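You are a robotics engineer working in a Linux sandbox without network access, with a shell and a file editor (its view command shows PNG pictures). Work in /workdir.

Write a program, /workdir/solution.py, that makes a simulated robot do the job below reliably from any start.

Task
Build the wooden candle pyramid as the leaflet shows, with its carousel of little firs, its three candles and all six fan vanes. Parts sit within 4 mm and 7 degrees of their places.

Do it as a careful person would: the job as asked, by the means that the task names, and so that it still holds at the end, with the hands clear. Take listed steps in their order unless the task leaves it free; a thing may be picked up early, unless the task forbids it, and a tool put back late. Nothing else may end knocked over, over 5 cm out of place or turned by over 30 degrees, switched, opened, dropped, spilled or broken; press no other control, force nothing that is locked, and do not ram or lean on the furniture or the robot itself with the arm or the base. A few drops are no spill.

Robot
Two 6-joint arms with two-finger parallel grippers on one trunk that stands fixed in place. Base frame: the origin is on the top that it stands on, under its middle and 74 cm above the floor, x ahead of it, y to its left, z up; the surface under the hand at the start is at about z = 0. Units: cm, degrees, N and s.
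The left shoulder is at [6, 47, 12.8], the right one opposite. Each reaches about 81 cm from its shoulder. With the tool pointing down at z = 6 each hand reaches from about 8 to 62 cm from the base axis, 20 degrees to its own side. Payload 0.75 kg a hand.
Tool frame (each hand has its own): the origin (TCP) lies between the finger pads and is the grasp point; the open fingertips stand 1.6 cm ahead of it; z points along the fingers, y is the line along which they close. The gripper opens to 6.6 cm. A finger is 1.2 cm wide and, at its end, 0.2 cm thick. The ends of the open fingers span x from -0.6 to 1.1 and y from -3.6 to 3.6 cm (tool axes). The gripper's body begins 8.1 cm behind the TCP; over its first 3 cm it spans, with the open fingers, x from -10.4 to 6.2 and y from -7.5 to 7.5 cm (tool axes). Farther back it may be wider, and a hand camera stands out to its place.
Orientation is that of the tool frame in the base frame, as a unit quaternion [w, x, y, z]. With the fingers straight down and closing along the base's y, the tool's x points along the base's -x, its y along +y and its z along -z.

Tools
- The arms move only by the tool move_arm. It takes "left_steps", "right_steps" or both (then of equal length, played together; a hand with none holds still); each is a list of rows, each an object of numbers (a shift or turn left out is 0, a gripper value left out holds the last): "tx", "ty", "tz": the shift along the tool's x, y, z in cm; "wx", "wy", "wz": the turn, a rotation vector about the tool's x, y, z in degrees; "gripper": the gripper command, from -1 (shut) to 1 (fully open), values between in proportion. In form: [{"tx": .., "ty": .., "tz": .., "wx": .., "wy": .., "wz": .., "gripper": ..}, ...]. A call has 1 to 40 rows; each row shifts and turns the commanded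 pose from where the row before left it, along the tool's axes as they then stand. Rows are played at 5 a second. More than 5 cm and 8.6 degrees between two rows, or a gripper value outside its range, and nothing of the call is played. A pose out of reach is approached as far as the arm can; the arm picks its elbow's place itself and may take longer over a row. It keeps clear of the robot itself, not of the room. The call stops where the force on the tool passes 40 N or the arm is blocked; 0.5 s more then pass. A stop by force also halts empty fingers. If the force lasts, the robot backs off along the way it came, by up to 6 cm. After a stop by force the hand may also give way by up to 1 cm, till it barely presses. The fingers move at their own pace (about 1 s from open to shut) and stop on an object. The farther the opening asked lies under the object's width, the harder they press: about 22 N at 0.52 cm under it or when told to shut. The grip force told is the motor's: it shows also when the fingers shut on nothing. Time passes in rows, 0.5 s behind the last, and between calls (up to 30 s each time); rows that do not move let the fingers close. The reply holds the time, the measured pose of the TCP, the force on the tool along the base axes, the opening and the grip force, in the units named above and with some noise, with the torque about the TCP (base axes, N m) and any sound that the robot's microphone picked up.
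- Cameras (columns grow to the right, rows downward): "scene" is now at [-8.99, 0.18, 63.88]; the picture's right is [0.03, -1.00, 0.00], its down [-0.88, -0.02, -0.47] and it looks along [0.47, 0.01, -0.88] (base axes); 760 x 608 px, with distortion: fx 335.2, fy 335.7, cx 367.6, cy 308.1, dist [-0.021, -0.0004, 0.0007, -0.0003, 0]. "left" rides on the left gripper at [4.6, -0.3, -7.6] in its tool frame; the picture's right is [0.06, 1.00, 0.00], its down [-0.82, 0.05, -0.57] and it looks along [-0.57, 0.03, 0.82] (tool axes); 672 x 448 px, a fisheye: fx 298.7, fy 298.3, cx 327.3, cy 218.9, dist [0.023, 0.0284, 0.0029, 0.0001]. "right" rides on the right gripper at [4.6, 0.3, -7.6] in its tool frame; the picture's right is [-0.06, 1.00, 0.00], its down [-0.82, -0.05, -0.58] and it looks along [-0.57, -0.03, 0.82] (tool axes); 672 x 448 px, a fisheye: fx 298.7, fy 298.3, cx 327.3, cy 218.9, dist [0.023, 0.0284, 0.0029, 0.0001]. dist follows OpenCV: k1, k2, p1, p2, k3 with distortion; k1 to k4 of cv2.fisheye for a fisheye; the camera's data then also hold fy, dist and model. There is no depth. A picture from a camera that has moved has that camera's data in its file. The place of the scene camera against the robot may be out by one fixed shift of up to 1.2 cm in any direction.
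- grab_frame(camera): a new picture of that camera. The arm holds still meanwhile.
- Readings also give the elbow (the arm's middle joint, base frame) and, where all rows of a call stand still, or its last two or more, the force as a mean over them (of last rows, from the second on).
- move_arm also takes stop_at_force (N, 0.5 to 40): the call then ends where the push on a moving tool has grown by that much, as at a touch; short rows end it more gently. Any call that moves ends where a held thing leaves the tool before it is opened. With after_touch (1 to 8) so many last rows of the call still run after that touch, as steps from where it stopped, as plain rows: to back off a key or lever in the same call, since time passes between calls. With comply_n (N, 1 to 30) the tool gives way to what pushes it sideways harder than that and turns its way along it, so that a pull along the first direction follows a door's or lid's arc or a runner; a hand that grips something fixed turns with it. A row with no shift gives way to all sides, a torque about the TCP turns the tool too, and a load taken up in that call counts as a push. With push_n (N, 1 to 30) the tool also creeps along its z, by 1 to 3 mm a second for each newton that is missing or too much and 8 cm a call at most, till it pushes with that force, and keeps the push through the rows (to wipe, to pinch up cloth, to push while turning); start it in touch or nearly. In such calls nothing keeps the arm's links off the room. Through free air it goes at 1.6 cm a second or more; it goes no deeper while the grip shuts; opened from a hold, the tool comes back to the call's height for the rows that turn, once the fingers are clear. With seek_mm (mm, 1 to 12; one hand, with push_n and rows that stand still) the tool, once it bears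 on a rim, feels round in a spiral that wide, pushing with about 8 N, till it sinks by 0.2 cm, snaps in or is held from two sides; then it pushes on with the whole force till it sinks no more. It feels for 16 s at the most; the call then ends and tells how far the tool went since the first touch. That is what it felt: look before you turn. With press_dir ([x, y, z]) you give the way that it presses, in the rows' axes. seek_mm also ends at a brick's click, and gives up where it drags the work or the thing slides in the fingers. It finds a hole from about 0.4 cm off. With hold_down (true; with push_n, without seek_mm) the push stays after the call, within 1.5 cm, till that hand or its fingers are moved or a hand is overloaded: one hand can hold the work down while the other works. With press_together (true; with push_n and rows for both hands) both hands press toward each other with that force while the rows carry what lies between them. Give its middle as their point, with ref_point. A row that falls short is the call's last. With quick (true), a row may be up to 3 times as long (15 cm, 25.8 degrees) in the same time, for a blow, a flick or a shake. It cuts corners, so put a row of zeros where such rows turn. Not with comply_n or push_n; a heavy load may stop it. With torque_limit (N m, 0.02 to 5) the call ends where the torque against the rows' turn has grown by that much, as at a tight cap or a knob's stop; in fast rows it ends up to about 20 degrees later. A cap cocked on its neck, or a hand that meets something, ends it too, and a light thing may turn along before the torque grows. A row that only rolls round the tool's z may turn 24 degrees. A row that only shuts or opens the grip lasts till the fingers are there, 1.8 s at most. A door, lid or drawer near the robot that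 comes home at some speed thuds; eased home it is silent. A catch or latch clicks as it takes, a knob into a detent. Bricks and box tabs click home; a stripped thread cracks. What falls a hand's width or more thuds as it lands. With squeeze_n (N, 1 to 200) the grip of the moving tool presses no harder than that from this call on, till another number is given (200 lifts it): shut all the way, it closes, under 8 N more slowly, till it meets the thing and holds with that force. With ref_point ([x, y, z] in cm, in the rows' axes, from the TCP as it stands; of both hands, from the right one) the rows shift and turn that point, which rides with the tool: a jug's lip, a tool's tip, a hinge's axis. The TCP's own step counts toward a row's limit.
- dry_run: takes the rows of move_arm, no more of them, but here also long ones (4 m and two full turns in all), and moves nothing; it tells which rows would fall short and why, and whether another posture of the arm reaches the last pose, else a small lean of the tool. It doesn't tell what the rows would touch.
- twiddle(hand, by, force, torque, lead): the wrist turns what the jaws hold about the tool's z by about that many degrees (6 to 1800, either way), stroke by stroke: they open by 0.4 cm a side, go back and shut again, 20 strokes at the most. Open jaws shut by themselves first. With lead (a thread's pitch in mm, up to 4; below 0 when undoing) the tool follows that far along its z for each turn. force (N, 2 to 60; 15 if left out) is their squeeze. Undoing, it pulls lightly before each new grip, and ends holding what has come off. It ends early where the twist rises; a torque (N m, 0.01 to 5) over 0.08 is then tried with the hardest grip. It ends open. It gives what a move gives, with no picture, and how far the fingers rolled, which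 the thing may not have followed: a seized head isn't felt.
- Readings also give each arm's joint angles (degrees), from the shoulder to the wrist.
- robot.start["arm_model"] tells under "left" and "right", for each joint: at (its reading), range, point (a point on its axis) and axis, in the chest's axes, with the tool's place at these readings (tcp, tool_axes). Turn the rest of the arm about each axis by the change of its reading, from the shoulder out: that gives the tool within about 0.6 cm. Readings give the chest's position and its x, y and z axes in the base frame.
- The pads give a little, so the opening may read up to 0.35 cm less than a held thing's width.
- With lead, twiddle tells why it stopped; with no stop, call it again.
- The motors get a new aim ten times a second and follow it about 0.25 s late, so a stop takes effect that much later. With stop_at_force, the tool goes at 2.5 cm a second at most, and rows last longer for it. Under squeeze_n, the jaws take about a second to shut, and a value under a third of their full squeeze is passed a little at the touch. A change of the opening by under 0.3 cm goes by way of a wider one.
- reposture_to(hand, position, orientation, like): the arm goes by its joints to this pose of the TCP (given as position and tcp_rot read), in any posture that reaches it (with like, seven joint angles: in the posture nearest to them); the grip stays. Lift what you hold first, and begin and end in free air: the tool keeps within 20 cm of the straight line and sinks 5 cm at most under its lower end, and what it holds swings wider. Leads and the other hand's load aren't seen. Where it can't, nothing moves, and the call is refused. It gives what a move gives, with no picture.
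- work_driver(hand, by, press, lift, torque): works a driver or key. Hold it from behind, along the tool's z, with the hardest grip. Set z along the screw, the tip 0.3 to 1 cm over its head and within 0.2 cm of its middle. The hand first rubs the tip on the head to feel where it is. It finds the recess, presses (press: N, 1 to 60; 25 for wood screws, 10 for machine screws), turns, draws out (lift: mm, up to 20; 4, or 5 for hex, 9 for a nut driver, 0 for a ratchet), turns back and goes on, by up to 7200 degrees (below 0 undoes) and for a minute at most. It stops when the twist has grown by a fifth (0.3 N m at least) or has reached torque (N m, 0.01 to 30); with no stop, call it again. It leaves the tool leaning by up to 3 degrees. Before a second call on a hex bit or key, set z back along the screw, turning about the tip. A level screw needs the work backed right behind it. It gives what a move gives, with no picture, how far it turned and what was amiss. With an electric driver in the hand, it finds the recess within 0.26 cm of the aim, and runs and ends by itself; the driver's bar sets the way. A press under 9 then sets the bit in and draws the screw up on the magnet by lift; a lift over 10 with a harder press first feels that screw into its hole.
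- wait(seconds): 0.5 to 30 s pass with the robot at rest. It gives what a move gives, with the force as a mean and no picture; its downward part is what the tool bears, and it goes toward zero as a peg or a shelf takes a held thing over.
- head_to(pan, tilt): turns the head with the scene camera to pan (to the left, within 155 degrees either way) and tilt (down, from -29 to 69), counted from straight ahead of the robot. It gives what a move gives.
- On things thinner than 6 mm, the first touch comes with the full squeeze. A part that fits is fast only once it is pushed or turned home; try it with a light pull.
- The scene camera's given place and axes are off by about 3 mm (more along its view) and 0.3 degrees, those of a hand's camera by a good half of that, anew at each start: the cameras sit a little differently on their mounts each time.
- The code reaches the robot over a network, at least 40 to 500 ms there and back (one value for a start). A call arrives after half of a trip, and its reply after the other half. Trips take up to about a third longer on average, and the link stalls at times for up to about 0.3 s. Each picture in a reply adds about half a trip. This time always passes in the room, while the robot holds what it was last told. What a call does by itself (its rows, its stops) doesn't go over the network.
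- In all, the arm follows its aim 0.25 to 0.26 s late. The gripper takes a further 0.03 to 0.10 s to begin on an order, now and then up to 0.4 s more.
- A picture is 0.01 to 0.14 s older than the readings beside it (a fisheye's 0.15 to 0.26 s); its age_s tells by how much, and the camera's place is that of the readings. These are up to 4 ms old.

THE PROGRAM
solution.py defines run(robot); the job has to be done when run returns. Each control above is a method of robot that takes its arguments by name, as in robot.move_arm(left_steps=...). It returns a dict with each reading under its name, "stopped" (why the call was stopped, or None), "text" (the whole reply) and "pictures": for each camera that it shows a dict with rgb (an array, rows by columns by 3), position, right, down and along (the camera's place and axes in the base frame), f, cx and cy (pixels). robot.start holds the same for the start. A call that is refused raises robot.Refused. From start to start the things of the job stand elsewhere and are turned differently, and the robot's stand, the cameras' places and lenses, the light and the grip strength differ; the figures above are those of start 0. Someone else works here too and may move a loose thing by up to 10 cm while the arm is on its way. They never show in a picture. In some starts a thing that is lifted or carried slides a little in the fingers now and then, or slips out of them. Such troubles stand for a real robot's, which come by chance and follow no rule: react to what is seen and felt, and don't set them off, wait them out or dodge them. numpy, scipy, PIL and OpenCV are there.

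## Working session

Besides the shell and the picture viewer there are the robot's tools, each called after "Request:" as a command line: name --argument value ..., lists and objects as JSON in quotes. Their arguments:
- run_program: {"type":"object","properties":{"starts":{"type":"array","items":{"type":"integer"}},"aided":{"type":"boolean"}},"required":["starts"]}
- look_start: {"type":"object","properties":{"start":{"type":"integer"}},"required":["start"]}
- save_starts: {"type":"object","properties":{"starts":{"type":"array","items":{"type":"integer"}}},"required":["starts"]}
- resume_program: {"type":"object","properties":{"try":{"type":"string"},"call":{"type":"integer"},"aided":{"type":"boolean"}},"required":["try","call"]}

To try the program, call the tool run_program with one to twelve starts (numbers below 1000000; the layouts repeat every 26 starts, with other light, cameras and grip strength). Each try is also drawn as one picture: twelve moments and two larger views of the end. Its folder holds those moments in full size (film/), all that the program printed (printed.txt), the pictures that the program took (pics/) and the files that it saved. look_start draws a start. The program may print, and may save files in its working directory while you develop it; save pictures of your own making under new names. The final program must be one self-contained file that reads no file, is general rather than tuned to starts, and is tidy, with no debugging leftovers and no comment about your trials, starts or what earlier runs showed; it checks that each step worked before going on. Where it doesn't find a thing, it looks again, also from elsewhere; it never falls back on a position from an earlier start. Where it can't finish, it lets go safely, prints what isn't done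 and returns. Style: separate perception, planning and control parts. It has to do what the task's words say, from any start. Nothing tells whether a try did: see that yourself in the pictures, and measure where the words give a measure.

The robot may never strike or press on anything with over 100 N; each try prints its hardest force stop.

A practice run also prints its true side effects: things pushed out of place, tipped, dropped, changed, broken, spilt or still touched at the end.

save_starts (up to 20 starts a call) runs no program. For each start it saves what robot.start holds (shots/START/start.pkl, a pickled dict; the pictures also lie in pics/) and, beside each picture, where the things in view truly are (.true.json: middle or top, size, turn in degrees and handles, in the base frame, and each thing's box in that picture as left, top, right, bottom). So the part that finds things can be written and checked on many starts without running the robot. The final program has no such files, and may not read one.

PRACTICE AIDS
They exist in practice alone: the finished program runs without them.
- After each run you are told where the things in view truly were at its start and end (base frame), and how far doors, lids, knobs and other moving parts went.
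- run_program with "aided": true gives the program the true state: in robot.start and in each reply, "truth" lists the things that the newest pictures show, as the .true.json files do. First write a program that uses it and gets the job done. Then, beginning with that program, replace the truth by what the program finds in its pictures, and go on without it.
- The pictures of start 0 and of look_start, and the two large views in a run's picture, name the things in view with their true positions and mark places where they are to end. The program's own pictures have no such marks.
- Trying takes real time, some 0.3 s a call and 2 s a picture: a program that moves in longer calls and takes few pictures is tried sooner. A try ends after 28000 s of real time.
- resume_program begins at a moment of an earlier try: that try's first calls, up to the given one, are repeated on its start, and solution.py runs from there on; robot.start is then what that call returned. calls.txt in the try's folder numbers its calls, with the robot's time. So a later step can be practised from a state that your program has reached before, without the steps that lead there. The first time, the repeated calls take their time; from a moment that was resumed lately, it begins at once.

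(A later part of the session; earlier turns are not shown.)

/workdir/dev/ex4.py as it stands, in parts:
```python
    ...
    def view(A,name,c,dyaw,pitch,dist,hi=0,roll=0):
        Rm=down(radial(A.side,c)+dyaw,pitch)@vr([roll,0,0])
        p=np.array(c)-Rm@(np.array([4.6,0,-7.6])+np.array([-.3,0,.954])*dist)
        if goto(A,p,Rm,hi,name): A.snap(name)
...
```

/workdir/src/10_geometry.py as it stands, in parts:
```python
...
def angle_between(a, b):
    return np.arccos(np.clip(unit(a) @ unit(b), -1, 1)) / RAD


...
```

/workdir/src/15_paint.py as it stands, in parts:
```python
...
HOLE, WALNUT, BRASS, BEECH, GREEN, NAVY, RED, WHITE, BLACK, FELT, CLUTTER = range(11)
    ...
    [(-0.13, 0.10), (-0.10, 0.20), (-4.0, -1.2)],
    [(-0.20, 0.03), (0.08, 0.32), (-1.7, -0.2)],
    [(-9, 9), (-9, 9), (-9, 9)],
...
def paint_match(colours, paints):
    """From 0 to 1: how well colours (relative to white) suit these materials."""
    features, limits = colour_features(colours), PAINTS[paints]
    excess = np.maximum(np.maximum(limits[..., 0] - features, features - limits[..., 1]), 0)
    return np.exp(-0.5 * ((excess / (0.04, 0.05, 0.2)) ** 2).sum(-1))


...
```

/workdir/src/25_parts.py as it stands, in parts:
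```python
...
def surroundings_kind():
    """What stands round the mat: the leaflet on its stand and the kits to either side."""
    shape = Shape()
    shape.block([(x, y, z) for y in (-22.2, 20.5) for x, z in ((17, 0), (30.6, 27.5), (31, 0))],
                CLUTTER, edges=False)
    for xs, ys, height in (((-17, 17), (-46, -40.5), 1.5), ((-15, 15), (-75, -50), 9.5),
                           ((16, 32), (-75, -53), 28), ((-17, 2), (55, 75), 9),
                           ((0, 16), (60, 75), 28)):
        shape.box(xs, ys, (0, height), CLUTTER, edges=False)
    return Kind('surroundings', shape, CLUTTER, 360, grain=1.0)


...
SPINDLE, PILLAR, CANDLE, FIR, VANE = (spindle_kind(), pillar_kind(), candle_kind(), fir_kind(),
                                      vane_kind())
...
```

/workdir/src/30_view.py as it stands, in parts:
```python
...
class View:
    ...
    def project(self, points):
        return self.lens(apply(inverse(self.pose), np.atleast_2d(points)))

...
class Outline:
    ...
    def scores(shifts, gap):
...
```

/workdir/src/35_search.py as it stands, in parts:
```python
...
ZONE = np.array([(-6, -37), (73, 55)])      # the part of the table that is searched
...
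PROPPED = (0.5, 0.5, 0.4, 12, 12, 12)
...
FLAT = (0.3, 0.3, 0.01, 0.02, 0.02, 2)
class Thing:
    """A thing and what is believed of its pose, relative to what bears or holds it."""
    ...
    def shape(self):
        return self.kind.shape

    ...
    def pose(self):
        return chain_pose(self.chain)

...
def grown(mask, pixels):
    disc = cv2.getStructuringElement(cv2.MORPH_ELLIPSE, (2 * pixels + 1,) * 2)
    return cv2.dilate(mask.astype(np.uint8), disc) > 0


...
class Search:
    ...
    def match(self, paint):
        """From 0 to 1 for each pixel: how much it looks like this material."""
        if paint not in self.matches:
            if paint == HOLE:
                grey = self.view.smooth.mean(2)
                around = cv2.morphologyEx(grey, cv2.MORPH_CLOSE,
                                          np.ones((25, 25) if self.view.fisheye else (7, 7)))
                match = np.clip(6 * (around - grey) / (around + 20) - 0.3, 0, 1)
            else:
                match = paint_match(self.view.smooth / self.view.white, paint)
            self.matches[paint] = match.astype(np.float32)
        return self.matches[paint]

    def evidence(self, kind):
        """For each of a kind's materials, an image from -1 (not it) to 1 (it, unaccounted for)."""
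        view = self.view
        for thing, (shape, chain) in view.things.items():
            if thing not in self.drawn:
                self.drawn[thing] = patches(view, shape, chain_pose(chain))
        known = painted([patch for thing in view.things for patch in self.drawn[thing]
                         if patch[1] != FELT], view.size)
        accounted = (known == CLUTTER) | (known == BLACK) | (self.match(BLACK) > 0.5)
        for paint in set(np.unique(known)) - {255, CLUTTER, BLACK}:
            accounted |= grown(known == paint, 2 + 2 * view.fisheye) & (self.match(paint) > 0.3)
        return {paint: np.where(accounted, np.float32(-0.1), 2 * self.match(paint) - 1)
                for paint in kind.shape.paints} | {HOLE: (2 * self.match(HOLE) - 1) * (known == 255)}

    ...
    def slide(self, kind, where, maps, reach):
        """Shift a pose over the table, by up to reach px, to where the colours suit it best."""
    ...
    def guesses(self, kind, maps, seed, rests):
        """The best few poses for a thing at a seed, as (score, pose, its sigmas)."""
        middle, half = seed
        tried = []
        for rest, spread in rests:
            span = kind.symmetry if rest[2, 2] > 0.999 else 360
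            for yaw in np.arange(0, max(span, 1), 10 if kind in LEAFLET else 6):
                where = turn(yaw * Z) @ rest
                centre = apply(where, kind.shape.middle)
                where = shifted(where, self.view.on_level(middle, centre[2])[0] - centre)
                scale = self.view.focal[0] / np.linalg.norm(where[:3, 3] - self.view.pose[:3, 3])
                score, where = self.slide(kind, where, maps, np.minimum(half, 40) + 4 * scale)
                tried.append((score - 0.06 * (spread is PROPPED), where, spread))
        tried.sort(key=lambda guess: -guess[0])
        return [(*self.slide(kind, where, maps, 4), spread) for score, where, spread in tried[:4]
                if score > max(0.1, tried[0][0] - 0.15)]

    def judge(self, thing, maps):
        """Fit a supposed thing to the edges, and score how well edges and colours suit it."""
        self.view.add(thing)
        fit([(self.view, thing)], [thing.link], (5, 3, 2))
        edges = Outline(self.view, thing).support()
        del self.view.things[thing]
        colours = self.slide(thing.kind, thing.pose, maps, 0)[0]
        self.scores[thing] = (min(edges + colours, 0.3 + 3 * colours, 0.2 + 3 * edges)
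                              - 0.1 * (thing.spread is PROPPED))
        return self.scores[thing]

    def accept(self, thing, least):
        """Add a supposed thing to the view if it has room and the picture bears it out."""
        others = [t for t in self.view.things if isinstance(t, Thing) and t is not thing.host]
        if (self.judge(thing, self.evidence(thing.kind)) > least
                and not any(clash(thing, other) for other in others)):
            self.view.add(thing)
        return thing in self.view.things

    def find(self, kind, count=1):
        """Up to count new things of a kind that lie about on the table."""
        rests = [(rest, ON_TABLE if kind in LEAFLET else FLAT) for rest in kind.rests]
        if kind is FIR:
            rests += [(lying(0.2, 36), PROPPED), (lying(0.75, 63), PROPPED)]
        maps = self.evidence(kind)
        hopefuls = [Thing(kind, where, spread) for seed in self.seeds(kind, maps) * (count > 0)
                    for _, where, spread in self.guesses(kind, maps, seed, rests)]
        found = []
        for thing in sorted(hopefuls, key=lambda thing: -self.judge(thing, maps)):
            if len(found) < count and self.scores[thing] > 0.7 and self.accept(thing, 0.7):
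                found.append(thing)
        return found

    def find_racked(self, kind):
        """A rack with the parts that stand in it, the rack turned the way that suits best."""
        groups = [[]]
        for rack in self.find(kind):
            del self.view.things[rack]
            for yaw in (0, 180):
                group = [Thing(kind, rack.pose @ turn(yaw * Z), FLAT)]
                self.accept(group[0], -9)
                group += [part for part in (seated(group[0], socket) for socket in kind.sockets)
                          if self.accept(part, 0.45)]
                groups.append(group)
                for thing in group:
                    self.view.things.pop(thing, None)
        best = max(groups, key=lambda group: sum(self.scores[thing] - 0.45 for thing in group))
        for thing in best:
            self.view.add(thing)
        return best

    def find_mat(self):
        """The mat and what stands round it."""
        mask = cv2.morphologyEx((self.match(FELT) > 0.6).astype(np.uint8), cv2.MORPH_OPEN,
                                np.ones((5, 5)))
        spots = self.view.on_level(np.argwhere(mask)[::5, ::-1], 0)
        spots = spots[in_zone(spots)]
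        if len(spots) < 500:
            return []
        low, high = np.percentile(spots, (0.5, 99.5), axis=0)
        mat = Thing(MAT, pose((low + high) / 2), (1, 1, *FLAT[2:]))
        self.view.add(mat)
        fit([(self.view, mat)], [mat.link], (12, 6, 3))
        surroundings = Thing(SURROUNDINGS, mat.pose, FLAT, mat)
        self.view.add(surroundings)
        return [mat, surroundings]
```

View /tmp/a.png

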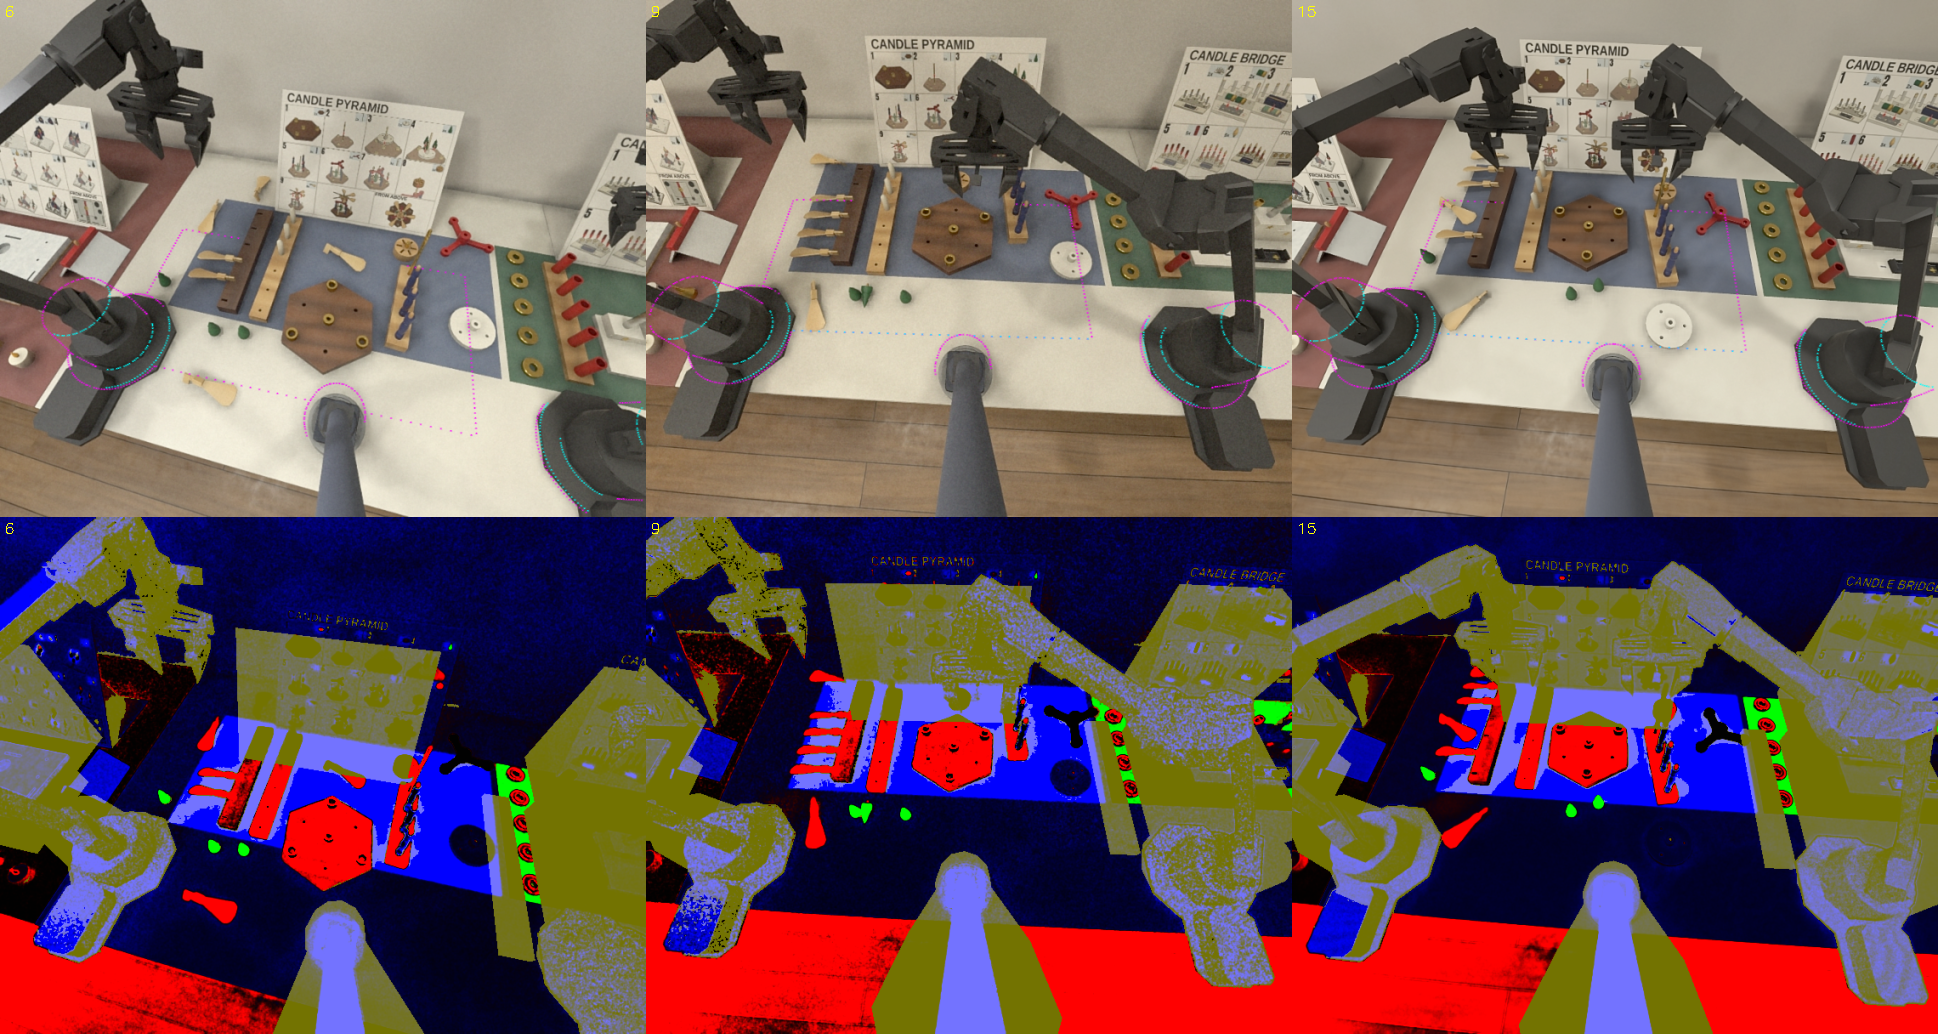

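```bash
cd /workdir/src; python - <<'E'
s=open('35_search.py').read()
a,b=s.index('        mask = cv2.morphologyEx((self.match(FELT)'),s.index('        self.view.add(mat)')
s=s[:a]+'''        grid = np.stack(np.meshgrid(*map(np.arange, *ZONE), [0], indexing='ij'), -1)[:, :, 0]
        pixels = self.view.project(grid.reshape(-1, 3)).reshape(*grid.shape[:2], 2)
        colours = self.view.colours(pixels) / self.view.white
        cover = cv2.blur(paint_match(colours, FELT) - paint_match(colours, WHITE), (73, 35),
                         borderType=cv2.BORDER_CONSTANT)
        if cover.max() < 0.2:
            return []
        mat = Thing(MAT, pose(grid.reshape(-1, 3)[cover.argmax()]), (1, 1, *FLAT[2:]))
'''+s[b:]
s=s.replace("[mat.link], (12, 6, 3)","[mat.link], (8, 5, 3)")
s=s.replace('''self.view.white, paint)
            self.matches''','''self.view.white, paint)
            if paint == BEECH:
                match *= np.interp((self.view.smooth / self.view.white).mean(2), (0.42, 0.55), (0.48, 1))
            self.matches''')
s=s.replace("| (self.match(BLACK) > 0.5)","| (self.match(BLACK) - self.match(FELT) > 0.3)")
s=s.replace("score - 0.06 * (spread is PROPPED), where","score - 0.1 * (spread is PROPPED), where")
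s=s.replace('''        tried = []
        for rest, spread in rests:
''','''        best = []
        for rest, spread in rests:
            tried = []
''')
a,b=s.index("                tried.append((score"),s.index("    def judge")
s=s[:a]+'''                tried.append((score, where))
            best += [(*self.slide(kind, where, maps, 4), spread)
                     for _, where in sorted(tried, key=lambda guess: -guess[0])[:2]]
        return [guess for guess in best if guess[0] > max(0.1, max(g[0] for g in best) - 0.2)]

'''+s[b:]
s=s.replace('''        self.scores[thing] = (min(edges + colours, 0.3 + 3 * colours, 0.2 + 3 * edges)
                              - 0.1 * (thing.spread is PROPPED))
''','''        unusual = not thing.socket and angle_between(thing.pose[2, :3], thing.kind.rests[0][2, :3]) > 20
        self.scores[thing] = (min(edges + colours, 0.3 + 3 * colours, 0.2 + 3 * edges)
                              - 0.12 * unusual - 0.12 * (thing.spread is PROPPED))
''')
open('35_search.py','w').write(s)
s=open('15_paint.py').read()
s=s.replace("[(-0.20, 0.03), (0.08, 0.32), (-1.7, -0.2)]","[(-0.20, 0.00), (0.15, 0.34), (-1.7, -0.2)]")
open('15_paint.py','w').write(s)
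E
cd ../dev; time OMP_NUM_THREADS=1 python t18.py 2>&1 | sort -n | tr -d "'"
```

```text
0 [fir[47.6, 0.9] d2.4 tilt 103/0, candle[51.1, 21.5] d5.3 tilt 0/0, candle:2, vane:5]
1 [spindle:0, pillar:0, pillar rack:0, candle~0.55]
2 []
3 [candle[34.5, 22.5] d5.3 tilt 0/0, spindle:0, pillar:0, candle:2, pillar rack:0]
4 [spindle:0, pillar:0, pillar rack:0]
5 [candle[51.0, 21.5] d5.3 tilt 1/0, vane[66.3, 38.2] d1.3 tilt 32/32, candle:2, vane~0.77]
6 []
7 [fir[30.6, 30.6] d0.5 tilt 0/36, candle[46.0, 26.5] d5.3 tilt 0/0, candle:2]
8 [candle[51.7, 18.3] d5.4 tilt 0/0, vane[29.2, 34.3] d12.3 tilt 32/32, spindle:0, pillar:0, candle:2, pillar rack~0.74, vane~0.84]
9 [spindle:0, pillar:0, hub:0, pillar rack:0]
10 [candle[51.2, 23.7] d5.3 tilt 0/0, spindle:0, pillar:0, candle:2, pillar rack:0]
11 [fir[21.4, 21.2] d5.8 tilt 0/0, candle[51.1, 21.5] d5.4 tilt 0/0, candle:2, vane:5, fir~0.81]
12 [fir[18.2, 16.5] d5.2 tilt 0/0, candle[51.0, 21.5] d5.3 tilt 1/0, candle:2, fir~0.74]
13 [candle[50.5, 21.8] d5.3 tilt 0/0, spindle:0, candle:2]
14 [candle[51.0, 21.5] d5.3 tilt 0/0, candle:2]
15 [candle[51.1, 21.5] d5.4 tilt 2/0, spindle:0, pillar:0, candle:2, pillar rack~0.74, vane~0.94]
16 [fir[29.3, 16.3] d1.6 tilt 29/63, pillar[40.0, -8.9] d5.3 tilt 0/0, spindle:0, pillar:2, hub:0, vane:5, pillar rack~0.78]
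17 [candle[51.1, 21.5] d5.4 tilt 1/0, candle:2, vane:5, candle~0.52]
18 [fir[26.1, 25.6] d1.6 tilt 103/36, candle[51.0, 21.5] d5.3 tilt 1/0, spindle:0, candle:2, pillar rack~0.76]
19 [fir[11.3, 30.2] d1.2 tilt 44/0, pillar rack~0.73]
20 [candle[51.1, 21.5] d5.5 tilt 2/0, spindle:0, pillar:0, candle:2, pillar rack:0, vane~0.90]
21 [fir[59.1, 36.1] d33.1 tilt 0/0, candle[50.7, 19.8] d5.4 tilt 1/0, candle:2, hub:0, pillar rack~0.81, fir~0.75]
22 [candle[51.0, 21.5] d5.3 tilt 0/0, candle:2, pillar rack~0.87, vane~0.73]
23 [candle[46.1, 21.5] d5.2 tilt 0/0, candle:2, candle~0.47]
24 [fir[18.8, 21.7] d0.5 tilt 74/103, candle[50.7, 27.4] d5.3 tilt 0/0, candle:2, hub:0, vane:5]
25 [fir[51.1, 20.0] d6.4 tilt 0/0, candle~0.55, fir~0.72]
real	1m20.426s
user	2m37.754s
sys	0m1.172s
```

```bash
cd /workdir/src; python - <<'E'
s=open('35_search.py').read()
s=s.replace('''        for paint in set(np.unique(known)) - {255, CLUTTER, BLACK}:''','''        for paint in {NAVY, GREEN} - {kind.paint}:
            accounted |= grown(self.match(paint) - self.match(FELT) > 0.4, 1)
        for paint in set(np.unique(known)) - {255, CLUTTER, BLACK}:''')
s=s.replace('''                scale = self.view.focal[0] / np.linalg.norm(where[:3, 3] - self.view.pose[:3, 3])
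                score, where = self.slide(kind, where, maps, np.minimum(half, 40) + 4 * scale)
                tried.append((score, where))
''','''                tried.append(self.slide(kind, where, maps, np.minimum(half, 60) + 3))
''')
s=s.replace('''                found.append(thing)
        return found
''','''                found.append(thing)
        return found + (self.find(kind, count - len(found)) if 0 < len(found) < count else [])
''')
s=s.replace("if self.accept(part, 0.45)]","if self.accept(part, 0.7 if part.kind in (FIR, VANE) else -0.5)]")
s=s.replace("sum(self.scores[thing] - 0.45 for thing in group)","sum(max(self.scores[t] - 0.4, 0) for t in group)")
open('35_search.py','w').write(s)
s=open('25_parts.py').read()
s=s.replace("((0, 16), (60, 75), 28)):","((0, 16), (60, 75), 28), ((-18, 18), (-50, -37.5), 0.1)):")
open('25_parts.py','w').write(s)
E
cd ../dev; time OMP_NUM_THREADS=1 python t18.py 2>&1 | sort -n | tr -d "'"
```

```text
0 [fir[47.6, 0.9] d2.4 tilt 103/0, vane:5, candle~0.20]
1 [spindle:0, pillar:0, pillar rack:0, candle~0.55]
2 []
3 [candle~0.44, pillar rack~0.78]
4 [pillar rack~0.81]
5 [vane[66.3, 38.2] d1.3 tilt 32/32, candle~0.18, vane~0.77]
6 []
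7 [fir[30.6, 30.6] d0.5 tilt 0/36, candle~0.20]
8 [candle~0.18, pillar rack~0.76]
9 [spindle:0, pillar:0, hub:0, pillar rack:0]
10 [vane:5, candle~0.23, pillar rack~0.82]
11 [vane:5, candle~0.05]
12 [candle~0.17]
13 [candle~0.38, spindle~0.18]
14 [candle~0.18]
15 [candle~0.21, pillar rack~0.83, vane~0.72]
16 [fir[29.3, 16.3] d1.6 tilt 29/63, hub:0, vane:5, pillar rack~0.92, pillar~0.26, spindle~0.02]
17 [vane:5, candle~0.52, candle~0.23]
18 [fir[26.1, 25.6] d1.6 tilt 103/36, candle~0.16, pillar rack~0.93, spindle~0.48]
19 [pillar rack~0.89]
20 [candle~0.21, pillar rack~0.84, spindle~0.20, vane~0.76]
21 [fir[59.1, 36.1] d33.1 tilt 0/0, fir:2, hub:0, candle~0.23, pillar rack~0.92]
22 [candle~0.20, vane~0.73]
23 [candle~0.47, candle~0.15]
24 [fir[18.8, 21.7] d0.5 tilt 74/103, hub:0, vane:5, candle~0.11]
25 [candle~0.55]
real	1m26.223s
user	2m48.817s
sys	0m1.539s
```

```bash
cd /workdir/dev; OMP_NUM_THREADS=1 python t18.py 1 8 15 22 >/dev/null
```

```text
(no output)
```

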